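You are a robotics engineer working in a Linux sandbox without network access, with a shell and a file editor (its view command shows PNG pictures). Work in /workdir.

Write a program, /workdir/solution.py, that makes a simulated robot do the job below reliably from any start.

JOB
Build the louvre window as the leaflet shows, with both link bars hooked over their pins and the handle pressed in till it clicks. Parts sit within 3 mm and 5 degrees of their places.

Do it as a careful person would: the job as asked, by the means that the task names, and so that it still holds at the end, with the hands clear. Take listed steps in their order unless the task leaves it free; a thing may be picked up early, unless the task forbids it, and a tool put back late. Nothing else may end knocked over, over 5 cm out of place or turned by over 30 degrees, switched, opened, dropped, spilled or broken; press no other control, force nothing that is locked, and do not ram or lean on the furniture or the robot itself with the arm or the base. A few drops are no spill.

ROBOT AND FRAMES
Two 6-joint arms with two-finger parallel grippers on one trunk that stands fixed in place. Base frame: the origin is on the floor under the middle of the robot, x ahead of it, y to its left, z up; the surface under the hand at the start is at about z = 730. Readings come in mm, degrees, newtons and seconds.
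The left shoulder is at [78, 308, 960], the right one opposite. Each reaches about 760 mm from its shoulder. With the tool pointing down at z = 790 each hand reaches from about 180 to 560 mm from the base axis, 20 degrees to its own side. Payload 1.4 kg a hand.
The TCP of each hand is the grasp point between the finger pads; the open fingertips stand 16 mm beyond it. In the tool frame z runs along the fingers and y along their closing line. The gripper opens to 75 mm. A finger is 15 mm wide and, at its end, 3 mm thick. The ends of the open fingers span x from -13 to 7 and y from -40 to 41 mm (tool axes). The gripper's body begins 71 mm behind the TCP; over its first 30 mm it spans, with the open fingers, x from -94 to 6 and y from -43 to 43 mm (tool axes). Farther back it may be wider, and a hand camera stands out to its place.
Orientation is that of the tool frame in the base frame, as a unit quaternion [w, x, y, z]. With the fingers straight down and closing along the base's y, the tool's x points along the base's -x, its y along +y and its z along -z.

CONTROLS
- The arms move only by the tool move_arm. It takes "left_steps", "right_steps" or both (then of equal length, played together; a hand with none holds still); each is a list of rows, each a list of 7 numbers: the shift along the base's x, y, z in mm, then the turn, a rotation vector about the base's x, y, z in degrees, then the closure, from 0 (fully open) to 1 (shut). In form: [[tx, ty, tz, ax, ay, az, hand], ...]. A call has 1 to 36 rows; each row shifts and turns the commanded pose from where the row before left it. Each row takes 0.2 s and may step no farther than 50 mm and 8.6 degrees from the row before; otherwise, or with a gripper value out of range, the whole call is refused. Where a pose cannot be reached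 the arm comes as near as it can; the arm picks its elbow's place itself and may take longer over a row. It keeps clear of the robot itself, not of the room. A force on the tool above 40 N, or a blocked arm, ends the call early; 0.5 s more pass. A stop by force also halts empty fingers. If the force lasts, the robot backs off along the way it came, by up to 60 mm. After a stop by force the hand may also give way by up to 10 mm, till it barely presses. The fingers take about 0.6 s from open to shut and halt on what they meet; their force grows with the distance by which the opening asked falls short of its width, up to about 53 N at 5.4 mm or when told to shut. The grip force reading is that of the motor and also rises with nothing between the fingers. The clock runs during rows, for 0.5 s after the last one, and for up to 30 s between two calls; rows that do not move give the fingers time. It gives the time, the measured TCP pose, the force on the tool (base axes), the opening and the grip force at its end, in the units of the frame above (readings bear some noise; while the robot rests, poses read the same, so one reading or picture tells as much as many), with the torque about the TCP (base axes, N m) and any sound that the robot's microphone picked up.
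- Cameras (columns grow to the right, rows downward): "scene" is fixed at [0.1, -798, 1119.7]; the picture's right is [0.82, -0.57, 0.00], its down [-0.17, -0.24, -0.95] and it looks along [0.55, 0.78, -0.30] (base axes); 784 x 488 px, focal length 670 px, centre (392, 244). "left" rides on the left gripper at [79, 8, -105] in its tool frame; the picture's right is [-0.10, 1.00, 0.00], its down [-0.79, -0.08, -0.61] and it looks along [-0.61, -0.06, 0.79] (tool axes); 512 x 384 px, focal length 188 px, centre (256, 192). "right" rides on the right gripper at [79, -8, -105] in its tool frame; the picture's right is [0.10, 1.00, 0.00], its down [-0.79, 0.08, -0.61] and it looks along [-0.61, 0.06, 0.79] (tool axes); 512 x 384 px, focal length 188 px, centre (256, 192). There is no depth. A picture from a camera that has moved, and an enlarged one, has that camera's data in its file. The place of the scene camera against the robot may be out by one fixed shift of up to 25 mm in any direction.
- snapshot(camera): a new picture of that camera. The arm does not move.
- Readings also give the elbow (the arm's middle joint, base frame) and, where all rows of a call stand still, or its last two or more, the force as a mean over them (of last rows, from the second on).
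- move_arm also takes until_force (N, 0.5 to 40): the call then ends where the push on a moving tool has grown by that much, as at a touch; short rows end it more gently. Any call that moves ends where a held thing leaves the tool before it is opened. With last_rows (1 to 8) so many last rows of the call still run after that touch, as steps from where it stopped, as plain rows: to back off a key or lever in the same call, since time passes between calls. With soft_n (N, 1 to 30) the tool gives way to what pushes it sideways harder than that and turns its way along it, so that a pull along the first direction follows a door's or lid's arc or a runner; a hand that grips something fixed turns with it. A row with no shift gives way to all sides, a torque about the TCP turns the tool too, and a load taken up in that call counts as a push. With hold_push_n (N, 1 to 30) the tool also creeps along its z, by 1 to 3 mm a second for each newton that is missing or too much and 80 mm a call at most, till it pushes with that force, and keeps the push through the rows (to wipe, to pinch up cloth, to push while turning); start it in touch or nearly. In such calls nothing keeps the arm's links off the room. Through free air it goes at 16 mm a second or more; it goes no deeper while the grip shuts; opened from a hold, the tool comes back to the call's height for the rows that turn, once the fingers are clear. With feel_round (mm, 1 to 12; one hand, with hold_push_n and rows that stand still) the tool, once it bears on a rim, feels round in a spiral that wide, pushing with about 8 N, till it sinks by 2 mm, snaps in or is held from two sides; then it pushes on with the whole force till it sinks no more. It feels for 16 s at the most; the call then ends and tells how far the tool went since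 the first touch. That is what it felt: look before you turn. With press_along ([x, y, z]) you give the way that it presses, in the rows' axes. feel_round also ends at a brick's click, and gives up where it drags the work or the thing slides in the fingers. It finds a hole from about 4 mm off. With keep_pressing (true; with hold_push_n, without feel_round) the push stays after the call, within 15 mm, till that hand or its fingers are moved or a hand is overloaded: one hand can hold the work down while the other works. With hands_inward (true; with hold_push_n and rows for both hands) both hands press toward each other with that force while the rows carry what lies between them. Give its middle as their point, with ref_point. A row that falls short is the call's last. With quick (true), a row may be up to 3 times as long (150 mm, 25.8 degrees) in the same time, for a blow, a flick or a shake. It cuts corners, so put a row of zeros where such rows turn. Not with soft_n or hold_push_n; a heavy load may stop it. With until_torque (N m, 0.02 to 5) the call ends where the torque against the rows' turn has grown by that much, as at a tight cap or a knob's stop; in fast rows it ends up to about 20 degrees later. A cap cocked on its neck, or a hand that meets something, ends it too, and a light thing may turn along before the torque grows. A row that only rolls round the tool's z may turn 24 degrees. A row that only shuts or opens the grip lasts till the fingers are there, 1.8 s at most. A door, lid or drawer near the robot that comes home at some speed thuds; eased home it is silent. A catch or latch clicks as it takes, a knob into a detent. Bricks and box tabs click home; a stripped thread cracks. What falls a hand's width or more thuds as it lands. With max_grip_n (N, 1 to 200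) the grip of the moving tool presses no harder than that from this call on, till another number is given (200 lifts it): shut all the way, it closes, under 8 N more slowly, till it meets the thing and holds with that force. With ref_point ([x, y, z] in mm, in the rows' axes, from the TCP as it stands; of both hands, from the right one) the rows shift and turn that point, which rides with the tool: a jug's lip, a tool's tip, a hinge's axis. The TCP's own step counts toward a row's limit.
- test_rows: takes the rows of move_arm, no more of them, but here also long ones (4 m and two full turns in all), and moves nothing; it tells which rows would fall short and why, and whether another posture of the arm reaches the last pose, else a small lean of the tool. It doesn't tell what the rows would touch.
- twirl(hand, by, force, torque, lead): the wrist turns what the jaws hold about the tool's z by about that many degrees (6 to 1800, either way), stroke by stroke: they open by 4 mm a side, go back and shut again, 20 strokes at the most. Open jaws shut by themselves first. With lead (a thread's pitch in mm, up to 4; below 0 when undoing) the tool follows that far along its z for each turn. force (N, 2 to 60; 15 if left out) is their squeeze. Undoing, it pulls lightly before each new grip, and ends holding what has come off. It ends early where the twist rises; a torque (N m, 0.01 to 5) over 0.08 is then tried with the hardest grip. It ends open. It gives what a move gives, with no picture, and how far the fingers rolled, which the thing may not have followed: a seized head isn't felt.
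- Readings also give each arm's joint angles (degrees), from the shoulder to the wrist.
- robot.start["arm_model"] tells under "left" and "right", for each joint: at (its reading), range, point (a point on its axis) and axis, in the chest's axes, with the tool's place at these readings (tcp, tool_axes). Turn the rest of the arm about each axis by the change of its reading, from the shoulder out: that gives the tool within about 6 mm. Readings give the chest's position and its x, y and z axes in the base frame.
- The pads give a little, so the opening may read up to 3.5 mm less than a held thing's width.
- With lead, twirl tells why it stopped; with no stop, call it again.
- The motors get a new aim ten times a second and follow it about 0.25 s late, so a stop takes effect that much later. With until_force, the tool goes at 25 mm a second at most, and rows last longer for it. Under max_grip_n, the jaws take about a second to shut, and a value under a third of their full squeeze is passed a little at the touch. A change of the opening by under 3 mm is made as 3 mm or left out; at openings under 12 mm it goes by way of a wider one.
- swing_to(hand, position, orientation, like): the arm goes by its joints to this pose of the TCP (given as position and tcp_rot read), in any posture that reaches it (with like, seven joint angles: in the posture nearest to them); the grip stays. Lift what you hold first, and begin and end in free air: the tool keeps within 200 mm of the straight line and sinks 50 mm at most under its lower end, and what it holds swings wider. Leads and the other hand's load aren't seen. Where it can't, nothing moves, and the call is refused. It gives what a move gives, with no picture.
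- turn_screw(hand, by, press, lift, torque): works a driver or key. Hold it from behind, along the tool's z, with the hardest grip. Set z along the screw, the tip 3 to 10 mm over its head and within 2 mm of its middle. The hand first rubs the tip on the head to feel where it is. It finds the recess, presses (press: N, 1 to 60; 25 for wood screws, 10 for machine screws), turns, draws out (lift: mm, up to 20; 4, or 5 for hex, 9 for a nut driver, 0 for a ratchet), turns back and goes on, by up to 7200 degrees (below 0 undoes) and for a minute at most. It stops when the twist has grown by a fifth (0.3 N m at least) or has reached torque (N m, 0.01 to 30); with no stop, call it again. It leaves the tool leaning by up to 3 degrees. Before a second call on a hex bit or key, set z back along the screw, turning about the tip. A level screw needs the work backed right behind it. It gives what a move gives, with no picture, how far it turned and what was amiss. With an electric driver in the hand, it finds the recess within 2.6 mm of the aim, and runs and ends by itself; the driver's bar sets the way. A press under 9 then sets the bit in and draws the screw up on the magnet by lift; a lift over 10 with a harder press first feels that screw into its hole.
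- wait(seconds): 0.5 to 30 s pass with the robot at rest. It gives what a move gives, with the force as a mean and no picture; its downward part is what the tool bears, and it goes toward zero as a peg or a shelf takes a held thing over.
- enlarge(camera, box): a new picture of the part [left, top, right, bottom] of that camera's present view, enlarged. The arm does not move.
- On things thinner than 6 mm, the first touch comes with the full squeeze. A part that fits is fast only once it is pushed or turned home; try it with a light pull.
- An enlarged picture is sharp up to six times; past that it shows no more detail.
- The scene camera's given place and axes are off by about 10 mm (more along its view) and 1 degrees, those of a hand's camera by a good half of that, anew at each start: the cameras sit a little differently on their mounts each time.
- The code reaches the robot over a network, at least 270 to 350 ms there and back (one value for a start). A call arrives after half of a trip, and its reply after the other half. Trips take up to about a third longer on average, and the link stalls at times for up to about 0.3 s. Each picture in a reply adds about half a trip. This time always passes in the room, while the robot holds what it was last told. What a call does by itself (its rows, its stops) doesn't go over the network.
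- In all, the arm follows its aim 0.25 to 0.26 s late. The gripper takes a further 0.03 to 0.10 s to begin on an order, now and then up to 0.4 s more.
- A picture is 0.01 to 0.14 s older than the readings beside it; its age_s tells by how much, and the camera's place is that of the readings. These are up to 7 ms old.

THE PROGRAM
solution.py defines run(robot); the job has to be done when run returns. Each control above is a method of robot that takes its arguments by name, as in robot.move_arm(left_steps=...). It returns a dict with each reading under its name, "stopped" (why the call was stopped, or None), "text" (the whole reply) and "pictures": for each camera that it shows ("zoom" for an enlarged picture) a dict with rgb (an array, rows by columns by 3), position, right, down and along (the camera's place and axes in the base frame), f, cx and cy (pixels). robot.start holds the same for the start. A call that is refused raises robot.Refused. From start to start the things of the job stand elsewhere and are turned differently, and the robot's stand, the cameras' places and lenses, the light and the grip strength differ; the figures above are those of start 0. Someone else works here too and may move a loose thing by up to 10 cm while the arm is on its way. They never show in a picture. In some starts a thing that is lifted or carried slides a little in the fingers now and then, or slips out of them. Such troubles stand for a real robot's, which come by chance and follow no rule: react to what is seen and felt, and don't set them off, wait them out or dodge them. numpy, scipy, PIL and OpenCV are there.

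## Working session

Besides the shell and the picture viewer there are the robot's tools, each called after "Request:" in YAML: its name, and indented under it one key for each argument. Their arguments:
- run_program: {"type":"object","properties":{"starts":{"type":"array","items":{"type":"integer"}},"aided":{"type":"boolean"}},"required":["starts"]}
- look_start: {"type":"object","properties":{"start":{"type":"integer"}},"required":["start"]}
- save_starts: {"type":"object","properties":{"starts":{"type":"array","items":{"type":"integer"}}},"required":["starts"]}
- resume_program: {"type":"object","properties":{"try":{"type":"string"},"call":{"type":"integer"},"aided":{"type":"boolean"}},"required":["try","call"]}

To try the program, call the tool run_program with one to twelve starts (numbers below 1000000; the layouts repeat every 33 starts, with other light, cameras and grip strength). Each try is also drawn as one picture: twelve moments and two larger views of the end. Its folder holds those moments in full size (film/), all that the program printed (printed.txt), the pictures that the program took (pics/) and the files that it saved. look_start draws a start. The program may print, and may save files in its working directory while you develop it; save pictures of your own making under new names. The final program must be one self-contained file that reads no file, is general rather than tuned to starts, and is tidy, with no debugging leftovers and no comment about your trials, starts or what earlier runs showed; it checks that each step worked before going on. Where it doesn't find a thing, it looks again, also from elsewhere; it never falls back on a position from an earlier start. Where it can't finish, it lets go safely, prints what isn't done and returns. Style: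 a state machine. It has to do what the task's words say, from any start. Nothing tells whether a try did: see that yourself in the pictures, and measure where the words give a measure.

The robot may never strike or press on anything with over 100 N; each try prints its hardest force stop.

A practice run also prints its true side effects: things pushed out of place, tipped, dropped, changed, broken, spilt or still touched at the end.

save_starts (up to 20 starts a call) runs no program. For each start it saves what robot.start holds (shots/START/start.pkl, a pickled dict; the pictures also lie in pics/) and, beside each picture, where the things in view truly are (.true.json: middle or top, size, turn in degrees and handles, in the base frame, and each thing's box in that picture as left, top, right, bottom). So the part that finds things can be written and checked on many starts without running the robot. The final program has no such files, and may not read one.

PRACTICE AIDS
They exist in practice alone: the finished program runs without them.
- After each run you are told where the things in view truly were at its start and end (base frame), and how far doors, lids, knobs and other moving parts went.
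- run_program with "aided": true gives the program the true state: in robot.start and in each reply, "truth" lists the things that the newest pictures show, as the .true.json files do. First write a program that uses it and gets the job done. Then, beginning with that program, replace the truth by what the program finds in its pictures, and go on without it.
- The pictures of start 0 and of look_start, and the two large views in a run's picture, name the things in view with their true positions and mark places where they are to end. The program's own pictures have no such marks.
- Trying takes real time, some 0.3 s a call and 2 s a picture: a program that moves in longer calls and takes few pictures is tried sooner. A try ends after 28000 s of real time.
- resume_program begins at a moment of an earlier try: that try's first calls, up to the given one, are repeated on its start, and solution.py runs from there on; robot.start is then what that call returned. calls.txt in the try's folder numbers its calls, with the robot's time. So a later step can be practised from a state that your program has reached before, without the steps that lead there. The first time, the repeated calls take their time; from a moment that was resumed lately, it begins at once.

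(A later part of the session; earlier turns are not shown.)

Request:
run_program:
  starts: [1063,1064,1065,1068,1070,1073,1074,1075,1077,1078,1080,1085]

```text
start 1063: the program ran to its end; ended at 1174 s after 497 calls; force stops 0; side effects: none; picture: runs/036_start1063/film.png
truly, at the start (base frame, mm): louvre frame middle [393.0, 46.0, 761.0], turned -98.0 degrees; glass slat middle [462.0, 350.0, 786.0], turned 0.0 degrees; glass slat middle [462.0, 295.0, 786.0], turned 0.0 degrees; glass slat middle [462.0, 240.0, 786.0], turned 0.0 degrees; slat clip middle [283.0, -157.0, 738.0], turned -109.0 degrees; slat clip middle [550.0, -467.0, 738.0], turned 154.0 degrees; slat clip middle [293.0, -329.0, 738.0], turned -8.0 degrees; slat clip middle [422.0, -378.0, 738.0], turned 134.0 degrees; slat clip middle [430.0, -418.0, 738.0], turned -46.0 degrees; slat clip middle [262.0, -274.0, 738.0], turned -23.0 degrees; link bar middle [462.0, -297.0, 748.0], turned -90.0 degrees; link bar middle [462.0, -337.0, 748.0], turned -90.0 degrees; louvre handle middle [554.0, -207.0, 776.0], turned 90.0 degrees; green plug middle [280.0, 679.0, 738.0], turned 0.0 degrees; blue mailer left inner wall middle [357.0, -495.0, 731.0], turned to 0.0 degrees (shut 90.0, open 0.0); blue mailer left wall top middle [357.0, -526.0, 731.0], turned to 0.0 degrees (shut 90.0, open 0.0)
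truly, at the end (base frame, mm): louvre frame middle [392.0, 45.0, 761.0], turned -98.0 degrees; glass slat middle [479.0, 34.0, 789.0], turned -98.0 degrees; glass slat middle [392.0, 45.0, 789.0], turned -98.0 degrees; glass slat middle [305.0, 57.0, 789.0], turned -97.0 degrees; slat clip middle [465.0, -72.0, 780.0], turned -98.0 degrees; slat clip middle [493.0, 139.0, 780.0], turned 82.0 degrees; slat clip middle [406.0, 151.0, 780.0], turned 82.0 degrees; slat clip middle [378.0, -61.0, 780.0], turned -98.0 degrees; slat clip middle [290.0, -49.0, 780.0], turned -98.0 degrees; slat clip middle [319.0, 163.0, 780.0], turned 82.0 degrees; link bar middle [377.0, -69.0, 809.0], turned -98.0 degrees; link bar middle [407.0, 158.0, 809.0], turned -98.0 degrees; louvre handle middle [329.0, -87.0, 815.0], turned 132.0 degrees; blue mailer left inner wall middle [357.0, -495.0, 731.0], turned to 0.0 degrees (shut 90.0, open 0.0); blue mailer left wall top middle [357.0, -526.0, 731.0], turned to 0.0 degrees (shut 90.0, open 0.0); blue mailer left front ear middle [274.0, -563.0, 731.0], turned to -0.0 degrees (shut 90.0, open 0.0)
truly, parts that move: blue mailer left inner wall turns from 90 (shut) to 0 (open) degrees: 0 at the start, 0 to 0 on the way, 0 at the end; blue mailer left wall top turns from 90 (shut) to 0 (open) degrees: 0 at the start, 0 to 0 on the way, 0 at the end; blue mailer left front ear turns from 90 (shut) to 0 (open) degrees: -0 at the start, -0 to -0 on the way, -0 at the end; blue mailer left back ear turns from 90 (shut) to 0 (open) degrees: 0 at the start, 0 to 0 on the way, 0 at the end; blue mailer left outer wall turns from 90 (shut) to 0 (open) degrees: -0 at the start, -0 to -0 on the way, -0 at the end; blue mailer left lid wing turns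 from 90 (shut) to 0 (open) degrees: 0 at the start, 0 to 0 on the way, 0 at the end
While picking: the clip is not where it was
While inserting: the clip does not go in

start 1064: the program ran to its end; ended at 1193 s after 515 calls; force stops 0; side effects: none; picture: runs/036_start1064/film.png
truly, at the start (base frame, mm): louvre frame middle [398.0, -60.0, 761.0], turned -88.0 degrees; glass slat middle [412.0, 250.0, 786.0], turned 0.0 degrees; glass slat middle [412.0, 195.0, 786.0], turned 0.0 degrees; glass slat middle [412.0, 140.0, 786.0], turned 0.0 degrees; slat clip middle [517.0, -376.0, 741.0], turned 76.0 degrees; slat clip middle [350.0, -511.0, 738.0], turned 82.0 degrees; slat clip middle [495.0, -482.0, 738.0], turned 60.0 degrees; slat clip middle [432.0, -488.0, 738.0], turned -170.0 degrees; slat clip middle [501.0, -245.0, 740.0], turned 91.0 degrees; slat clip middle [238.0, -383.0, 738.0], turned -147.0 degrees; link bar middle [412.0, -397.0, 748.0], turned -90.0 degrees; link bar middle [412.0, -437.0, 748.0], turned -90.0 degrees; louvre handle middle [504.0, -307.0, 776.0], turned 90.0 degrees; green plug middle [230.0, 579.0, 738.0], turned 0.0 degrees; blue mailer left inner wall middle [307.0, -595.0, 731.0], turned to 0.0 degrees (shut 90.0, open 0.0); blue mailer left wall top middle [307.0, -626.0, 731.0], turned to 0.0 degrees (shut 90.0, open 0.0)
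truly, at the end (base frame, mm): louvre frame middle [398.0, -60.0, 761.0], turned -88.0 degrees; glass slat middle [397.0, -61.0, 789.0], turned -89.0 degrees; glass slat middle [486.0, -57.0, 789.0], turned -89.0 degrees; glass slat middle [309.0, -63.0, 789.0], turned -88.0 degrees; slat clip middle [400.0, -167.0, 780.0], turned -87.0 degrees; slat clip middle [395.0, 46.0, 780.0], turned 92.0 degrees; slat clip middle [307.0, 44.0, 780.0], turned 92.0 degrees; slat clip middle [312.0, -169.0, 780.0], turned -88.0 degrees; slat clip middle [488.0, -165.0, 780.0], turned -88.0 degrees; slat clip middle [483.0, 49.0, 780.0], turned 91.0 degrees; link bar middle [394.0, 54.0, 809.0], turned -89.0 degrees; link bar middle [401.0, -176.0, 809.0], turned -88.0 degrees; louvre handle middle [357.0, -201.0, 815.0], turned 101.0 degrees; blue mailer left inner wall middle [307.0, -595.0, 731.0], turned to 0.0 degrees (shut 90.0, open 0.0); blue mailer left wall top middle [307.0, -626.0, 731.0], turned to 0.0 degrees (shut 90.0, open 0.0); blue mailer left outer wall middle [307.0, -656.0, 731.0], turned to -0.0 degrees (shut 90.0, open 0.0)
truly, parts that move: blue mailer left inner wall turns from 90 (shut) to 0 (open) degrees: 0 at the start, 0 to 0 on the way, 0 at the end; blue mailer left wall top turns from 90 (shut) to 0 (open) degrees: 0 at the start, 0 to 0 on the way, 0 at the end; blue mailer left outer wall turns from 90 (shut) to 0 (open) degrees: -0 at the start, -0 to -0 on the way, -0 at the end; blue mailer left back ear turns from 90 (shut) to 0 (open) degrees: 0 at the start, 0 to 0 on the way, 0 at the end; blue mailer left lid wing turns from 90 (shut) to 0 (open) degrees: 0 at the start, 0 to 0 on the way, 0 at the end
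While passing: the left hand can't go straight to where it should
While lining up: the left hand can't go straight to where it should
While picking: the part is caught

start 1065: the program ran to its end; ended at 1107 s after 458 calls; force stops 0; side effects: none; picture: runs/036_start1065/film.png
truly, at the start (base frame, mm): louvre frame middle [372.0, 47.0, 761.0], turned -86.0 degrees; glass slat middle [412.0, 350.0, 786.0], turned 0.0 degrees; glass slat middle [412.0, 295.0, 786.0], turned 0.0 degrees; glass slat middle [412.0, 240.0, 786.0], turned 0.0 degrees; slat clip middle [352.0, -216.0, 744.0], turned 1.0 degrees; slat clip middle [277.0, -182.0, 738.0], turned 15.0 degrees; slat clip middle [511.0, -244.0, 781.0], turned -9.0 degrees; slat clip middle [527.0, -437.0, 738.0], turned 166.0 degrees; slat clip middle [611.0, -255.0, 738.0], turned -87.0 degrees; slat clip middle [473.0, -182.0, 744.0], turned 170.0 degrees; link bar middle [412.0, -297.0, 748.0], turned -90.0 degrees; link bar middle [412.0, -337.0, 748.0], turned -90.0 degrees; louvre handle middle [504.0, -207.0, 776.0], turned 90.0 degrees; blue mailer left inner wall middle [307.0, -495.0, 731.0], turned to 0.0 degrees (shut 90.0, open 0.0); blue mailer left wall top middle [307.0, -526.0, 731.0], turned to 0.0 degrees (shut 90.0, open 0.0); blue mailer left front ear middle [225.0, -563.0, 731.0], turned to -0.0 degrees (shut 90.0, open 0.0)
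truly, at the end (base frame, mm): louvre frame middle [372.0, 47.0, 761.0], turned -86.0 degrees; glass slat middle [284.0, 40.0, 789.0], turned -86.0 degrees; glass slat middle [459.0, 53.0, 789.0], turned -86.0 degrees; glass slat middle [372.0, 47.0, 789.0], turned -86.0 degrees; slat clip middle [364.0, 153.0, 780.0], turned 94.0 degrees; slat clip middle [277.0, 147.0, 780.0], turned 94.0 degrees; slat clip middle [468.0, -53.0, 780.0], turned -86.0 degrees; slat clip middle [452.0, 160.0, 780.0], turned 94.0 degrees; slat clip middle [380.0, -59.0, 780.0], turned -85.0 degrees; slat clip middle [292.0, -66.0, 780.0], turned -86.0 degrees; link bar middle [381.0, -68.0, 809.0], turned -86.0 degrees; link bar middle [364.0, 161.0, 809.0], turned -86.0 degrees; louvre handle middle [339.0, -95.0, 815.0], turned 124.0 degrees; blue mailer left inner wall middle [307.0, -495.0, 731.0], turned to 0.0 degrees (shut 90.0, open 0.0); blue mailer left wall top middle [307.0, -526.0, 731.0], turned to 0.0 degrees (shut 90.0, open 0.0); blue mailer left outer wall middle [307.0, -556.0, 731.0], turned to -0.0 degrees (shut 90.0, open 0.0)
truly, parts that move: blue mailer left inner wall turns from 90 (shut) to 0 (open) degrees: 0 at the start, 0 to 0 on the way, 0 at the end; blue mailer left wall top turns from 90 (shut) to 0 (open) degrees: 0 at the start, 0 to 0 on the way, 0 at the end; blue mailer left front ear turns from 90 (shut) to 0 (open) degrees: -0 at the start, -0 to -0 on the way, -0 at the end; blue mailer left outer wall turns from 90 (shut) to 0 (open) degrees: -0 at the start, -0 to -0 on the way, -0 at the end; blue mailer left back ear turns from 90 (shut) to 0 (open) degrees: 0 at the start, 0 to 0 on the way, 0 at the end; blue mailer left lid wing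 turns from 90 (shut) to 0 (open) degrees: 0 at the start, 0 to 0 on the way, 0 at the end

start 1068: the program ran to its end; ended at 1040 s after 471 calls; force stops 0; side effects: none; picture: runs/036_start1068/film.png
truly, at the start (base frame, mm): louvre frame middle [415.0, 84.0, 761.0], turned -91.0 degrees; glass slat middle [462.0, 400.0, 786.0], turned 0.0 degrees; glass slat middle [462.0, 345.0, 786.0], turned 0.0 degrees; glass slat middle [462.0, 290.0, 786.0], turned 0.0 degrees; slat clip middle [415.0, -77.0, 770.0], turned -3.0 degrees; slat clip middle [377.0, -358.0, 738.0], turned 23.0 degrees; slat clip middle [505.0, -380.0, 738.0], turned 41.0 degrees; slat clip middle [277.0, -228.0, 738.0], turned 106.0 degrees; slat clip middle [315.0, -135.0, 740.0], turned 143.0 degrees; slat clip middle [675.0, -245.0, 738.0], turned 125.0 degrees; link bar middle [462.0, -247.0, 748.0], turned -90.0 degrees; link bar middle [462.0, -287.0, 748.0], turned -90.0 degrees; louvre handle middle [554.0, -157.0, 776.0], turned 90.0 degrees; green plug middle [280.0, 729.0, 738.0], turned 0.0 degrees; blue mailer left inner wall middle [357.0, -445.0, 731.0], turned to 0.0 degrees (shut 90.0, open 0.0); blue mailer left wall top middle [357.0, -476.0, 731.0], turned to 0.0 degrees (shut 90.0, open 0.0)
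truly, at the end (base frame, mm): louvre frame middle [414.0, 87.0, 761.0], turned -91.0 degrees; glass slat middle [502.0, 85.0, 789.0], turned -92.0 degrees; glass slat middle [326.0, 89.0, 789.0], turned -91.0 degrees; glass slat middle [414.0, 88.0, 789.0], turned -91.0 degrees; slat clip middle [323.0, -17.0, 780.0], turned -91.0 degrees; slat clip middle [505.0, 192.0, 780.0], turned 89.0 degrees; slat clip middle [417.0, 194.0, 780.0], turned 89.0 degrees; slat clip middle [411.0, -20.0, 780.0], turned -91.0 degrees; slat clip middle [329.0, 196.0, 780.0], turned 89.0 degrees; slat clip middle [499.0, -22.0, 780.0], turned -91.0 degrees; link bar middle [411.0, -28.0, 809.0], turned -92.0 degrees; link bar middle [417.0, 202.0, 809.0], turned 89.0 degrees; louvre handle middle [367.0, -51.0, 815.0], turned 138.0 degrees; blue mailer left inner wall middle [357.0, -445.0, 731.0], turned to 0.0 degrees (shut 90.0, open 0.0); blue mailer left wall top middle [357.0, -476.0, 731.0], turned to 0.0 degrees (shut 90.0, open 0.0); blue mailer left front ear middle [274.0, -513.0, 731.0], turned to -0.0 degrees (shut 90.0, open 0.0)
truly, parts that move: blue mailer left inner wall turns from 90 (shut) to 0 (open) degrees: 0 at the start, 0 to 0 on the way, 0 at the end; blue mailer left wall top turns from 90 (shut) to 0 (open) degrees: 0 at the start, 0 to 0 on the way, 0 at the end; blue mailer left front ear turns from 90 (shut) to 0 (open) degrees: -0 at the start, -0 to -0 on the way, -0 at the end; blue mailer left outer wall turns from 90 (shut) to 0 (open) degrees: -0 at the start, -0 to -0 on the way, -0 at the end; blue mailer left back ear turns from 90 (shut) to 0 (open) degrees: 0 at the start, 0 to 0 on the way, 0 at the end; blue mailer left lid wing turns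 from 90 (shut) to 0 (open) degrees: 0 at the start, 0 to 0 on the way, 0 at the end
While picking: the part is caught

start 1070: the program ran to its end; ended at 1000 s after 462 calls; force stops 0; side effects: none; picture: runs/036_start1070/film.png
truly, at the start (base frame, mm): louvre frame middle [433.0, 38.0, 761.0], turned -91.0 degrees; glass slat middle [462.0, 350.0, 786.0], turned 0.0 degrees; glass slat middle [462.0, 295.0, 786.0], turned 0.0 degrees; glass slat middle [462.0, 240.0, 786.0], turned 0.0 degrees; slat clip middle [330.0, -189.0, 739.0], turned 24.0 degrees; slat clip middle [576.0, -433.0, 738.0], turned -161.0 degrees; slat clip middle [276.0, -196.0, 738.0], turned -136.0 degrees; slat clip middle [542.0, -268.0, 741.0], turned 90.0 degrees; slat clip middle [468.0, -202.0, 781.0], turned -19.0 degrees; slat clip middle [459.0, -380.0, 738.0], turned -85.0 degrees; link bar middle [462.0, -297.0, 748.0], turned -90.0 degrees; link bar middle [462.0, -337.0, 748.0], turned -90.0 degrees; louvre handle middle [554.0, -207.0, 776.0], turned 90.0 degrees; blue mailer left front ear middle [274.0, -563.0, 731.0], turned to -0.0 degrees (shut 90.0, open 0.0); blue mailer left inner wall middle [357.0, -495.0, 731.0], turned to 0.0 degrees (shut 90.0, open 0.0); blue mailer left wall top middle [357.0, -526.0, 731.0], turned to 0.0 degrees (shut 90.0, open 0.0)
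truly, at the end (base frame, mm): louvre frame middle [433.0, 38.0, 761.0], turned -91.0 degrees; glass slat middle [433.0, 39.0, 789.0], turned -91.0 degrees; glass slat middle [345.0, 39.0, 789.0], turned -91.0 degrees; glass slat middle [520.0, 36.0, 789.0], turned -91.0 degrees; slat clip middle [518.0, -70.0, 780.0], turned -91.0 degrees; slat clip middle [347.0, 147.0, 780.0], turned 89.0 degrees; slat clip middle [430.0, -68.0, 780.0], turned -91.0 degrees; slat clip middle [342.0, -66.0, 780.0], turned -91.0 degrees; slat clip middle [523.0, 143.0, 780.0], turned 89.0 degrees; slat clip middle [435.0, 145.0, 780.0], turned 89.0 degrees; link bar middle [435.0, 153.0, 809.0], turned -91.0 degrees; link bar middle [431.0, -77.0, 809.0], turned -91.0 degrees; louvre handle middle [385.0, -100.0, 815.0], turned 119.0 degrees; blue mailer left inner wall middle [357.0, -495.0, 731.0], turned to 0.0 degrees (shut 90.0, open 0.0); blue mailer left wall top middle [357.0, -526.0, 731.0], turned to 0.0 degrees (shut 90.0, open 0.0); blue mailer left front ear middle [274.0, -563.0, 731.0], turned to -0.0 degrees (shut 90.0, open 0.0)
truly, parts that move: blue mailer left front ear turns from 90 (shut) to 0 (open) degrees: -0 at the start, -0 to -0 on the way, -0 at the end; blue mailer left inner wall turns from 90 (shut) to 0 (open) degrees: 0 at the start, 0 to 0 on the way, 0 at the end; blue mailer left wall top turns from 90 (shut) to 0 (open) degrees: 0 at the start, 0 to 0 on the way, 0 at the end; blue mailer left back ear turns from 90 (shut) to 0 (open) degrees: 0 at the start, 0 to 0 on the way, 0 at the end; blue mailer left outer wall turns from 90 (shut) to 0 (open) degrees: -0 at the start, -0 to -0 on the way, -0 at the end; blue mailer left lid wing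 turns from 90 (shut) to 0 (open) degrees: 0 at the start, 0 to 0 on the way, 0 at the end

start 1073: the program ran to its end; ended at 1083 s after 476 calls; force stops 0; side effects: none; picture: runs/036_start1073/film.png
truly, at the start (base frame, mm): louvre frame middle [341.0, -70.0, 761.0], turned -92.0 degrees; glass slat middle [412.0, 250.0, 786.0], turned 0.0 degrees; glass slat middle [412.0, 195.0, 786.0], turned 0.0 degrees; glass slat middle [412.0, 140.0, 786.0], turned 0.0 degrees; slat clip middle [349.0, -476.0, 738.0], turned -95.0 degrees; slat clip middle [569.0, -473.0, 738.0], turned -57.0 degrees; slat clip middle [285.0, -356.0, 738.0], turned -177.0 degrees; slat clip middle [526.0, -370.0, 741.0], turned -111.0 degrees; slat clip middle [462.0, -292.0, 781.0], turned 142.0 degrees; slat clip middle [239.0, -291.0, 738.0], turned -172.0 degrees; link bar middle [412.0, -397.0, 748.0], turned -90.0 degrees; link bar middle [412.0, -437.0, 748.0], turned -90.0 degrees; louvre handle middle [504.0, -307.0, 776.0], turned 90.0 degrees; blue mailer left front ear middle [224.0, -663.0, 731.0], turned to -0.0 degrees (shut 90.0, open 0.0); blue mailer left inner wall middle [307.0, -595.0, 731.0], turned to 0.0 degrees (shut 90.0, open 0.0); blue mailer left wall top middle [307.0, -626.0, 731.0], turned to 0.0 degrees (shut 90.0, open 0.0)
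truly, at the end (base frame, mm): louvre frame middle [341.0, -70.0, 761.0], turned -92.0 degrees; glass slat middle [340.0, -72.0, 789.0], turned -92.0 degrees; glass slat middle [253.0, -69.0, 789.0], turned -92.0 degrees; glass slat middle [430.0, -73.0, 789.0], turned -91.0 degrees; slat clip middle [426.0, -180.0, 780.0], turned -92.0 degrees; slat clip middle [344.0, 36.0, 780.0], turned 88.0 degrees; slat clip middle [432.0, 34.0, 780.0], turned 88.0 degrees; slat clip middle [250.0, -175.0, 780.0], turned -92.0 degrees; slat clip middle [338.0, -177.0, 780.0], turned -92.0 degrees; slat clip middle [256.0, 39.0, 780.0], turned 88.0 degrees; link bar middle [345.0, 45.0, 809.0], turned -91.0 degrees; link bar middle [338.0, -186.0, 809.0], turned -92.0 degrees; louvre handle middle [293.0, -208.0, 815.0], turned 57.0 degrees; green plug middle [230.0, 579.0, 738.0], turned 0.0 degrees; blue mailer left inner wall middle [307.0, -595.0, 731.0], turned to 0.0 degrees (shut 90.0, open 0.0); blue mailer left wall top middle [307.0, -626.0, 731.0], turned to 0.0 degrees (shut 90.0, open 0.0)
truly, parts that move: blue mailer left front ear turns from 90 (shut) to 0 (open) degrees: -0 at the start, -0 to -0 on the way, -0 at the end; blue mailer left inner wall turns from 90 (shut) to 0 (open) degrees: 0 at the start, 0 to 0 on the way, 0 at the end; blue mailer left wall top turns from 90 (shut) to 0 (open) degrees: 0 at the start, 0 to 0 on the way, 0 at the end; blue mailer left outer wall turns from 90 (shut) to 0 (open) degrees: -0 at the start, -0 to -0 on the way, -0 at the end; blue mailer left lid wing turns from 90 (shut) to 0 (open) degrees: 0 at the start, 0 to 0 on the way, 0 at the end; blue mailer left back ear turns from 90 (shut) to 0 (open) degrees: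 0 at the start, 0 to 0 on the way, 0 at the end
While picking: the clip is not where it was
While picking: the part has slipped out

start 1074: the program ran to its end; ended at 1065 s after 466 calls; force stops 0; side effects: none; picture: runs/036_start1074/film.png
truly, at the start (base frame, mm): louvre frame middle [419.0, -27.0, 761.0], turned -91.0 degrees; glass slat middle [462.0, 300.0, 786.0], turned 0.0 degrees; glass slat middle [462.0, 245.0, 786.0], turned 0.0 degrees; glass slat middle [462.0, 190.0, 786.0], turned 0.0 degrees; slat clip middle [278.0, -247.0, 738.0], turned 24.0 degrees; slat clip middle [403.0, -257.0, 744.0], turned -91.0 degrees; slat clip middle [440.0, -327.0, 746.0], turned 169.0 degrees; slat clip middle [285.0, -362.0, 738.0], turned 91.0 degrees; slat clip middle [469.0, -473.0, 738.0], turned 116.0 degrees; slat clip middle [609.0, -258.0, 740.0], turned -110.0 degrees; link bar middle [462.0, -348.0, 748.0], turned -90.0 degrees; link bar middle [462.0, -387.0, 748.0], turned -90.0 degrees; louvre handle middle [554.0, -257.0, 776.0], turned 90.0 degrees; blue mailer left front ear middle [274.0, -613.0, 731.0], turned to -0.0 degrees (shut 90.0, open 0.0); blue mailer left inner wall middle [357.0, -545.0, 731.0], turned to 0.0 degrees (shut 90.0, open 0.0); blue mailer left wall top middle [357.0, -576.0, 731.0], turned to 0.0 degrees (shut 90.0, open 0.0)
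truly, at the end (base frame, mm): louvre frame middle [419.0, -27.0, 761.0], turned -91.0 degrees; glass slat middle [331.0, -26.0, 789.0], turned -91.0 degrees; glass slat middle [419.0, -28.0, 789.0], turned -91.0 degrees; glass slat middle [507.0, -28.0, 789.0], turned -91.0 degrees; slat clip middle [509.0, 78.0, 780.0], turned 89.0 degrees; slat clip middle [417.0, -134.0, 780.0], turned -90.0 degrees; slat clip middle [420.0, 79.0, 780.0], turned 89.0 degrees; slat clip middle [505.0, -135.0, 780.0], turned -91.0 degrees; slat clip middle [329.0, -132.0, 780.0], turned -91.0 degrees; slat clip middle [332.0, 81.0, 780.0], turned 89.0 degrees; link bar middle [416.0, -143.0, 809.0], turned -91.0 degrees; link bar middle [420.0, 87.0, 809.0], turned -91.0 degrees; louvre handle middle [372.0, -165.0, 815.0], turned 119.0 degrees; blue mailer left inner wall middle [357.0, -545.0, 731.0], turned to 0.0 degrees (shut 90.0, open 0.0); blue mailer left wall top middle [357.0, -576.0, 731.0], turned to 0.0 degrees (shut 90.0, open 0.0); blue mailer left outer wall middle [357.0, -606.0, 731.0], turned to -0.0 degrees (shut 90.0, open 0.0)
truly, parts that move: blue mailer left front ear turns from 90 (shut) to 0 (open) degrees: -0 at the start, -0 to -0 on the way, -0 at the end; blue mailer left inner wall turns from 90 (shut) to 0 (open) degrees: 0 at the start, 0 to 0 on the way, 0 at the end; blue mailer left wall top turns from 90 (shut) to 0 (open) degrees: 0 at the start, 0 to 0 on the way, 0 at the end; blue mailer left back ear turns from 90 (shut) to 0 (open) degrees: 0 at the start, 0 to 0 on the way, 0 at the end; blue mailer left lid wing turns from 90 (shut) to 0 (open) degrees: 0 at the start, 0 to 0 on the way, 0 at the end; blue mailer left outer wall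 turns from 90 (shut) to 0 (open) degrees: -0 at the start, -0 to -0 on the way, -0 at the end
While picking: the part has slipped out

start 1075: the program ran to its end; ended at 1186 s after 497 calls; force stops 0; side effects: none; picture: runs/036_start1075/film.png
truly, at the start (base frame, mm): louvre frame middle [343.0, 47.0, 761.0], turned -90.0 degrees; glass slat middle [412.0, 350.0, 786.0], turned 0.0 degrees; glass slat middle [412.0, 295.0, 786.0], turned 0.0 degrees; glass slat middle [412.0, 240.0, 786.0], turned 0.0 degrees; slat clip middle [383.0, -393.0, 738.0], turned 19.0 degrees; slat clip middle [672.0, -212.0, 738.0], turned 79.0 degrees; slat clip middle [360.0, -268.0, 748.0], turned -120.0 degrees; slat clip middle [266.0, -207.0, 739.0], turned -91.0 degrees; slat clip middle [344.0, -393.0, 738.0], turned -160.0 degrees; slat clip middle [238.0, -293.0, 738.0], turned -9.0 degrees; link bar middle [412.0, -297.0, 748.0], turned -90.0 degrees; link bar middle [412.0, -337.0, 748.0], turned -90.0 degrees; louvre handle middle [504.0, -207.0, 776.0], turned 90.0 degrees; blue mailer left inner wall middle [307.0, -495.0, 731.0], turned to 0.0 degrees (shut 90.0, open 0.0); blue mailer left wall top middle [307.0, -526.0, 731.0], turned to 0.0 degrees (shut 90.0, open 0.0); louvre leaflet middle [674.0, 66.0, 863.0], turned -92.0 degrees
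truly, at the end (base frame, mm): louvre frame middle [343.0, 47.0, 761.0], turned -90.0 degrees; glass slat middle [254.0, 46.0, 789.0], turned -90.0 degrees; glass slat middle [342.0, 47.0, 789.0], turned -90.0 degrees; glass slat middle [430.0, 47.0, 789.0], turned -90.0 degrees; slat clip middle [342.0, -60.0, 780.0], turned -90.0 degrees; slat clip middle [254.0, -60.0, 780.0], turned -89.0 degrees; slat clip middle [430.0, -60.0, 780.0], turned -90.0 degrees; slat clip middle [342.0, 153.0, 780.0], turned 90.0 degrees; link bar middle [342.0, -69.0, 809.0], turned -90.0 degrees; link bar middle [342.0, 161.0, 809.0], turned -90.0 degrees; louvre handle middle [299.0, -92.0, 815.0], turned 140.0 degrees; blue mailer left inner wall middle [307.0, -495.0, 731.0], turned to 0.0 degrees (shut 90.0, open 0.0); blue mailer left wall top middle [307.0, -526.0, 731.0], turned to 0.0 degrees (shut 90.0, open 0.0); blue mailer left outer wall middle [307.0, -556.0, 731.0], turned to -0.0 degrees (shut 90.0, open 0.0); blue mailer left front ear middle [224.0, -563.0, 731.0], turned to -0.0 degrees (shut 90.0, open 0.0); blue mailer left back ear middle [390.0, -563.0, 731.0], turned to 0.0 degrees (shut 90.0, open 0.0)
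truly, parts that move: blue mailer left inner wall turns from 90 (shut) to 0 (open) degrees: 0 at the start, 0 to 0 on the way, 0 at the end; blue mailer left wall top turns from 90 (shut) to 0 (open) degrees: 0 at the start, 0 to 0 on the way, 0 at the end; blue mailer left outer wall turns from 90 (shut) to 0 (open) degrees: -0 at the start, -0 to -0 on the way, -0 at the end; blue mailer left front ear turns from 90 (shut) to 0 (open) degrees: -0 at the start, -0 to -0 on the way, -0 at the end; blue mailer left back ear turns from 90 (shut) to 0 (open) degrees: 0 at the start, 0 to 0 on the way, 0 at the end; blue mailer left lid wing turns from 90 (shut) to 0 (open) degrees: 0 at the start, 0 to 0 on the way, 0 at the end

start 1077: the program ran to its end; ended at 1150 s after 521 calls; force stops 0; side effects: none; picture: runs/036_start1077/film.png
truly, at the start (base frame, mm): louvre frame middle [445.0, 92.0, 761.0], turned -89.0 degrees; glass slat middle [462.0, 400.0, 786.0], turned 0.0 degrees; glass slat middle [462.0, 345.0, 786.0], turned 0.0 degrees; glass slat middle [462.0, 290.0, 786.0], turned 0.0 degrees; slat clip middle [463.0, -190.0, 744.0], turned -179.0 degrees; slat clip middle [385.0, -337.0, 738.0], turned -15.0 degrees; slat clip middle [501.0, -394.0, 738.0], turned 131.0 degrees; slat clip middle [621.0, -159.0, 738.0], turned 7.0 degrees; slat clip middle [282.0, -102.0, 738.0], turned 90.0 degrees; link bar middle [462.0, -247.0, 748.0], turned -90.0 degrees; link bar middle [462.0, -287.0, 748.0], turned -90.0 degrees; louvre handle middle [554.0, -157.0, 776.0], turned 90.0 degrees; blue mailer left inner wall middle [357.0, -445.0, 731.0], turned to 0.0 degrees (shut 90.0, open 0.0); green plug middle [280.0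, 729.0, 738.0], turned 0.0 degrees; blue mailer left wall top middle [357.0, -475.0, 731.0], turned to 0.0 degrees (shut 90.0, open 0.0); blue mailer left outer wall middle [357.0, -506.0, 731.0], turned to -0.0 degrees (shut 90.0, open 0.0)
truly, at the end (base frame, mm): louvre frame middle [445.0, 92.0, 761.0], turned -89.0 degrees; glass slat middle [534.0, 94.0, 789.0], turned -90.0 degrees; glass slat middle [357.0, 91.0, 789.0], turned -89.0 degrees; glass slat middle [445.0, 94.0, 789.0], turned -89.0 degrees; slat clip middle [534.0, -13.0, 780.0], turned -89.0 degrees; slat clip middle [446.0, -14.0, 780.0], turned -89.0 degrees; slat clip middle [358.0, -15.0, 780.0], turned -89.0 degrees; slat clip middle [532.0, 200.0, 780.0], turned 91.0 degrees; slat clip middle [444.0, 199.0, 780.0], turned 91.0 degrees; slat clip middle [356.0, 198.0, 780.0], turned 91.0 degrees; link bar middle [447.0, -22.0, 809.0], turned -89.0 degrees; link bar middle [444.0, 208.0, 809.0], turned 91.0 degrees; louvre handle middle [403.0, -47.0, 815.0], turned 121.0 degrees; blue mailer left inner wall middle [357.0, -445.0, 731.0], turned to 0.0 degrees (shut 90.0, open 0.0); blue mailer left wall top middle [357.0, -475.0, 731.0], turned to 0.0 degrees (shut 90.0, open 0.0); blue mailer left front ear middle [275.0, -513.0, 731.0], turned to -0.0 degrees (shut 90.0, open 0.0)
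truly, parts that move: blue mailer left inner wall turns from 90 (shut) to 0 (open) degrees: 0 at the start, 0 to 0 on the way, 0 at the end; blue mailer left wall top turns from 90 (shut) to 0 (open) degrees: 0 at the start, 0 to 0 on the way, 0 at the end; blue mailer left outer wall turns from 90 (shut) to 0 (open) degrees: -0 at the start, -0 to -0 on the way, -0 at the end; blue mailer left front ear turns from 90 (shut) to 0 (open) degrees: -0 at the start, -0 to -0 on the way, -0 at the end; blue mailer left back ear turns from 90 (shut) to 0 (open) degrees: 0 at the start, 0 to 0 on the way, 0 at the end; blue mailer left lid wing turns from 90 (shut) to 0 (open) degrees: 0 at the start, 0 to 0 on the way, 0 at the end
While picking: the link bar is not where it was

start 1078: the program ran to its end; ended at 1358 s after 491 calls; force stops 0; side effects: none; picture: runs/036_start1078/film.png
truly, at the start (base frame, mm): louvre frame middle [339.0, 13.0, 761.0], turned -87.0 degrees; glass slat middle [362.0, 350.0, 786.0], turned 0.0 degrees; glass slat middle [362.0, 295.0, 786.0], turned 0.0 degrees; glass slat middle [362.0, 240.0, 786.0], turned 0.0 degrees; slat clip middle [247.0, -240.0, 753.0], turned 112.0 degrees; slat clip middle [221.0, -222.0, 738.0], turned 160.0 degrees; slat clip middle [573.0, -220.0, 738.0], turned -80.0 degrees; slat clip middle [472.0, -408.0, 738.0], turned 73.0 degrees; slat clip middle [430.0, -242.0, 744.0], turned 17.0 degrees; slat clip middle [200.0, -370.0, 738.0], turned -17.0 degrees; link bar middle [362.0, -297.0, 748.0], turned -90.0 degrees; link bar middle [362.0, -337.0, 748.0], turned -90.0 degrees; louvre handle middle [454.0, -207.0, 776.0], turned 90.0 degrees; louvre leaflet middle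 [618.0, 60.0, 863.0], turned -90.0 degrees; blue mailer left inner wall middle [257.0, -495.0, 731.0], turned to 0.0 degrees (shut 90.0, open 0.0); blue mailer left wall top middle [257.0, -526.0, 731.0], turned to 0.0 degrees (shut 90.0, open 0.0)
truly, at the end (base frame, mm): louvre frame middle [339.0, 13.0, 761.0], turned -87.0 degrees; glass slat middle [301.0, 25.0, 836.0], turned -78.0 degrees; glass slat middle [339.0, 13.0, 789.0], turned -87.0 degrees; glass slat middle [427.0, 19.0, 789.0], turned -87.0 degrees; slat clip middle [333.0, 120.0, 780.0], turned 93.0 degrees; slat clip middle [346.0, -93.0, 780.0], turned -87.0 degrees; slat clip middle [245.0, 114.0, 780.0], turned 93.0 degrees; slat clip middle [421.0, 125.0, 780.0], turned 93.0 degrees; slat clip middle [433.0, -88.0, 780.0], turned -86.0 degrees; slat clip middle [257.0, -98.0, 780.0], turned -86.0 degrees; link bar middle [362.0, -297.0, 748.0], turned -90.0 degrees; link bar middle [362.0, -337.0, 748.0], turned -90.0 degrees; louvre handle middle [454.0, -207.0, 776.0], turned 90.0 degrees; blue mailer left inner wall middle [257.0, -495.0, 731.0], turned to 0.0 degrees (shut 90.0, open 0.0); blue mailer left wall top middle [257.0, -526.0, 731.0], turned to 0.0 degrees (shut 90.0, open 0.0); blue mailer left outer wall middle [257.0, -556.0, 731.0], turned to -0.0 degrees (shut 90.0, open 0.0)
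truly, parts that move: blue mailer left inner wall turns from 90 (shut) to 0 (open) degrees: 0 at the start, 0 to 0 on the way, 0 at the end; blue mailer left wall top turns from 90 (shut) to 0 (open) degrees: 0 at the start, 0 to 0 on the way, 0 at the end; blue mailer left outer wall turns from 90 (shut) to 0 (open) degrees: -0 at the start, -0 to -0 on the way, -0 at the end; blue mailer left back ear turns from 90 (shut) to 0 (open) degrees: 0 at the start, 0 to 0 on the way, 0 at the end; blue mailer left lid wing turns from 90 (shut) to 0 (open) degrees: 0 at the start, 0 to 0 on the way, 0 at the end; blue mailer left front ear turns from 90 (shut) to 0 (open) degrees: -0 at the start, -0 to -0 on the way, -0 at the end
While lining up: the part has slipped out
While searching: the left hand finds no place to look from
While searching: the left hand finds no place to look from
While searching: the left hand finds no place to look from
Not done: a slat
Not done: a link bar
Not done: a link bar
Not done: the handle

start 1080: the program ran to its end; ended at 1085 s after 500 calls; force stops 1, the hardest at 40 N; side effects: none; picture: runs/036_start1080/film.png
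truly, at the start (base frame, mm): louvre frame middle [387.0, 75.0, 761.0], turned -90.0 degrees; glass slat middle [412.0, 400.0, 786.0], turned 0.0 degrees; glass slat middle [412.0, 345.0, 786.0], turned 0.0 degrees; glass slat middle [412.0, 290.0, 786.0], turned 0.0 degrees; slat clip middle [555.0, -364.0, 738.0], turned 91.0 degrees; slat clip middle [257.0, -139.0, 738.0], turned -26.0 degrees; slat clip middle [362.0, -157.0, 781.0], turned -50.0 degrees; slat clip middle [217.0, -362.0, 738.0], turned 93.0 degrees; slat clip middle [223.0, -261.0, 738.0], turned 22.0 degrees; slat clip middle [418.0, -134.0, 752.0], turned -89.0 degrees; link bar middle [412.0, -247.0, 748.0], turned -90.0 degrees; link bar middle [412.0, -287.0, 748.0], turned -90.0 degrees; louvre handle middle [504.0, -157.0, 776.0], turned 90.0 degrees; blue mailer left inner wall middle [307.0, -445.0, 731.0], turned to 0.0 degrees (shut 90.0, open 0.0); blue mailer left wall top middle [307.0, -476.0, 731.0], turned to 0.0 degrees (shut 90.0, open 0.0); louvre leaflet middle [663.0, 51.0, 863.0], turned -87.0 degrees
truly, at the end (base frame, mm): louvre frame middle [387.0, 75.0, 761.0], turned -90.0 degrees; glass slat middle [300.0, 75.0, 789.0], turned -90.0 degrees; glass slat middle [386.0, 75.0, 789.0], turned -90.0 degrees; glass slat middle [475.0, 74.0, 789.0], turned -90.0 degrees; slat clip middle [299.0, 182.0, 780.0], turned 90.0 degrees; slat clip middle [475.0, 182.0, 780.0], turned 90.0 degrees; slat clip middle [299.0, -32.0, 780.0], turned -90.0 degrees; slat clip middle [475.0, -32.0, 780.0], turned -90.0 degrees; slat clip middle [387.0, -32.0, 780.0], turned -90.0 degrees; slat clip middle [387.0, 182.0, 780.0], turned 90.0 degrees; link bar middle [387.0, 190.0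, 809.0], turned 90.0 degrees; link bar middle [387.0, -41.0, 809.0], turned -90.0 degrees; louvre handle middle [343.0, -64.0, 815.0], turned 140.0 degrees; blue mailer left inner wall middle [307.0, -445.0, 731.0], turned to 0.0 degrees (shut 90.0, open 0.0); blue mailer left wall top middle [307.0, -476.0, 731.0], turned to 0.0 degrees (shut 90.0, open 0.0); blue mailer left outer wall middle [307.0, -506.0, 731.0], turned to -0.0 degrees (shut 90.0, open 0.0)
truly, parts that move: blue mailer left inner wall turns from 90 (shut) to 0 (open) degrees: 0 at the start, 0 to 0 on the way, 0 at the end; blue mailer left wall top turns from 90 (shut) to 0 (open) degrees: 0 at the start, 0 to 0 on the way, 0 at the end; blue mailer left front ear turns from 90 (shut) to 0 (open) degrees: -0 at the start, -0 to -0 on the way, -0 at the end; blue mailer left outer wall turns from 90 (shut) to 0 (open) degrees: -0 at the start, -0 to -0 on the way, -0 at the end; blue mailer left lid wing turns from 90 (shut) to 0 (open) degrees: 0 at the start, 0 to 0 on the way, 0 at the end; blue mailer left back ear turns from 90 (shut) to 0 (open) degrees: 0 at the start, 0 to 0 on the way, 0 at the end

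start 1085: the program ran to its end; ended at 1000 s after 459 calls; force stops 0; side effects: none; picture: runs/036_start1085/film.png
truly, at the start (base frame, mm): louvre frame middle [431.0, 45.0, 761.0], turned -93.0 degrees; glass slat middle [462.0, 350.0, 786.0], turned 0.0 degrees; glass slat middle [462.0, 295.0, 786.0], turned 0.0 degrees; glass slat middle [462.0, 240.0, 786.0], turned 0.0 degrees; slat clip middle [297.0, -272.0, 738.0], turned 99.0 degrees; slat clip middle [362.0, -124.0, 766.0], turned -13.0 degrees; slat clip middle [415.0, -402.0, 738.0], turned 11.0 degrees; slat clip middle [283.0, -191.0, 738.0], turned 75.0 degrees; slat clip middle [308.0, -305.0, 738.0], turned -81.0 degrees; slat clip middle [541.0, -429.0, 738.0], turned 27.0 degrees; link bar middle [462.0, -297.0, 748.0], turned -90.0 degrees; link bar middle [462.0, -337.0, 748.0], turned -90.0 degrees; louvre handle middle [554.0, -207.0, 776.0], turned 90.0 degrees; blue mailer left inner wall middle [357.0, -495.0, 731.0], turned to 0.0 degrees (shut 90.0, open 0.0); blue mailer left wall top middle [357.0, -526.0, 731.0], turned to 0.0 degrees (shut 90.0, open 0.0); blue mailer left outer wall middle [357.0, -556.0, 731.0], turned to -0.0 degrees (shut 90.0, open 0.0)
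truly, at the end (base frame, mm): louvre frame middle [431.0, 45.0, 761.0], turned -93.0 degrees; glass slat middle [344.0, 49.0, 789.0], turned -93.0 degrees; glass slat middle [431.0, 45.0, 789.0], turned -93.0 degrees; glass slat middle [519.0, 41.0, 789.0], turned -93.0 degrees; slat clip middle [514.0, -65.0, 780.0], turned -93.0 degrees; slat clip middle [436.0, 152.0, 780.0], turned 87.0 degrees; slat clip middle [426.0, -61.0, 780.0], turned -93.0 degrees; slat clip middle [349.0, 156.0, 780.0], turned 87.0 degrees; slat clip middle [339.0, -57.0, 780.0], turned -93.0 degrees; link bar middle [437.0, 161.0, 809.0], turned -93.0 degrees; link bar middle [426.0, -70.0, 809.0], turned -93.0 degrees; louvre handle middle [381.0, -91.0, 815.0], turned 118.0 degrees; blue mailer left inner wall middle [357.0, -495.0, 731.0], turned to 0.0 degrees (shut 90.0, open 0.0); blue mailer left wall top middle [357.0, -526.0, 731.0], turned to 0.0 degrees (shut 90.0, open 0.0); blue mailer left front ear middle [274.0, -563.0, 731.0], turned to -0.0 degrees (shut 90.0, open 0.0); blue mailer left outer wall middle [357.0, -556.0, 731.0], turned to -0.0 degrees (shut 90.0, open 0.0)
truly, parts that move: blue mailer left inner wall turns from 90 (shut) to 0 (open) degrees: 0 at the start, 0 to 0 on the way, 0 at the end; blue mailer left wall top turns from 90 (shut) to 0 (open) degrees: 0 at the start, 0 to 0 on the way, 0 at the end; blue mailer left outer wall turns from 90 (shut) to 0 (open) degrees: -0 at the start, -0 to -0 on the way, -0 at the end; blue mailer left front ear turns from 90 (shut) to 0 (open) degrees: -0 at the start, -0 to -0 on the way, -0 at the end; blue mailer left back ear turns from 90 (shut) to 0 (open) degrees: 0 at the start, 0 to 0 on the way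, 0 at the end; blue mailer left lid wing turns from 90 (shut) to 0 (open) degrees: 0 at the start, 0 to 0 on the way, 0 at the end
```

```bash
cd /workdir; ls runs/036_start1078; cat runs/036_start1078/printed.txt; wc -l runs/036_start1078/calls.txt; awk 'NR>=345 && NR<=400' runs/036_start1078/calls.txt | cut -c1-200
```

```text
calls.txt
film
film.png
pics
printed.txt
solution.py
While lining up: the part has slipped out
While searching: the left hand finds no place to look from
While searching: the left hand finds no place to look from
While searching: the left hand finds no place to look from
Not done: a slat
Not done: a link bar
Not done: a link bar
Not done: the handle
491 runs/036_start1078/calls.txt
345 823.6 s move_arm
346 828.6 s move_arm
347 835.6 s move_arm
348 836.0 s enlarge
349 838.9 s move_arm
350 839.4 s enlarge
351 843.8 s move_arm
352 844.2 s enlarge
353 858.0 s move_arm
354 858.3 s enlarge
355 862.9 s move_arm
356 863.4 s enlarge
357 866.2 s move_arm
358 866.6 s enlarge
359 875.9 s move_arm
360 876.2 s enlarge
361 881.6 s move_arm
362 881.9 s enlarge
363 885.2 s move_arm
364 885.5 s enlarge
365 896.2 s move_arm
366 896.6 s enlarge
367 900.7 s move_arm
368 901.1 s enlarge
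369 905.5 s move_arm
370 905.9 s enlarge
371 924.1 s move_arm
372 924.5 s enlarge
373 928.8 s move_arm
374 929.2 s enlarge
375 932.0 s move_arm
376 932.5 s enlarge
377 941.2 s move_arm
378 941.5 s enlarge
379 945.6 s move_arm
380 946.0 s enlarge
381 950.2 s move_arm
382 950.6 s enlarge
383 958.9 s move_arm
384 959.2 s enlarge
385 962.0 s move_arm
386 962.4 s enlarge
387 965.7 s move_arm
388 966.1 s enlarge
389 977.0 s move_arm
390 977.5 s enlarge
391 983.5 s move_arm
392 983.9 s enlarge
393 987.9 s move_arm
394 988.4 s enlarge
395 1001.6 s move_arm
396 1002.0 s enlarge
397 1005.3 s move_arm
398 1005.7 s enlarge
399 1009.5 s move_arm
400 1010.0 s enlarge
```

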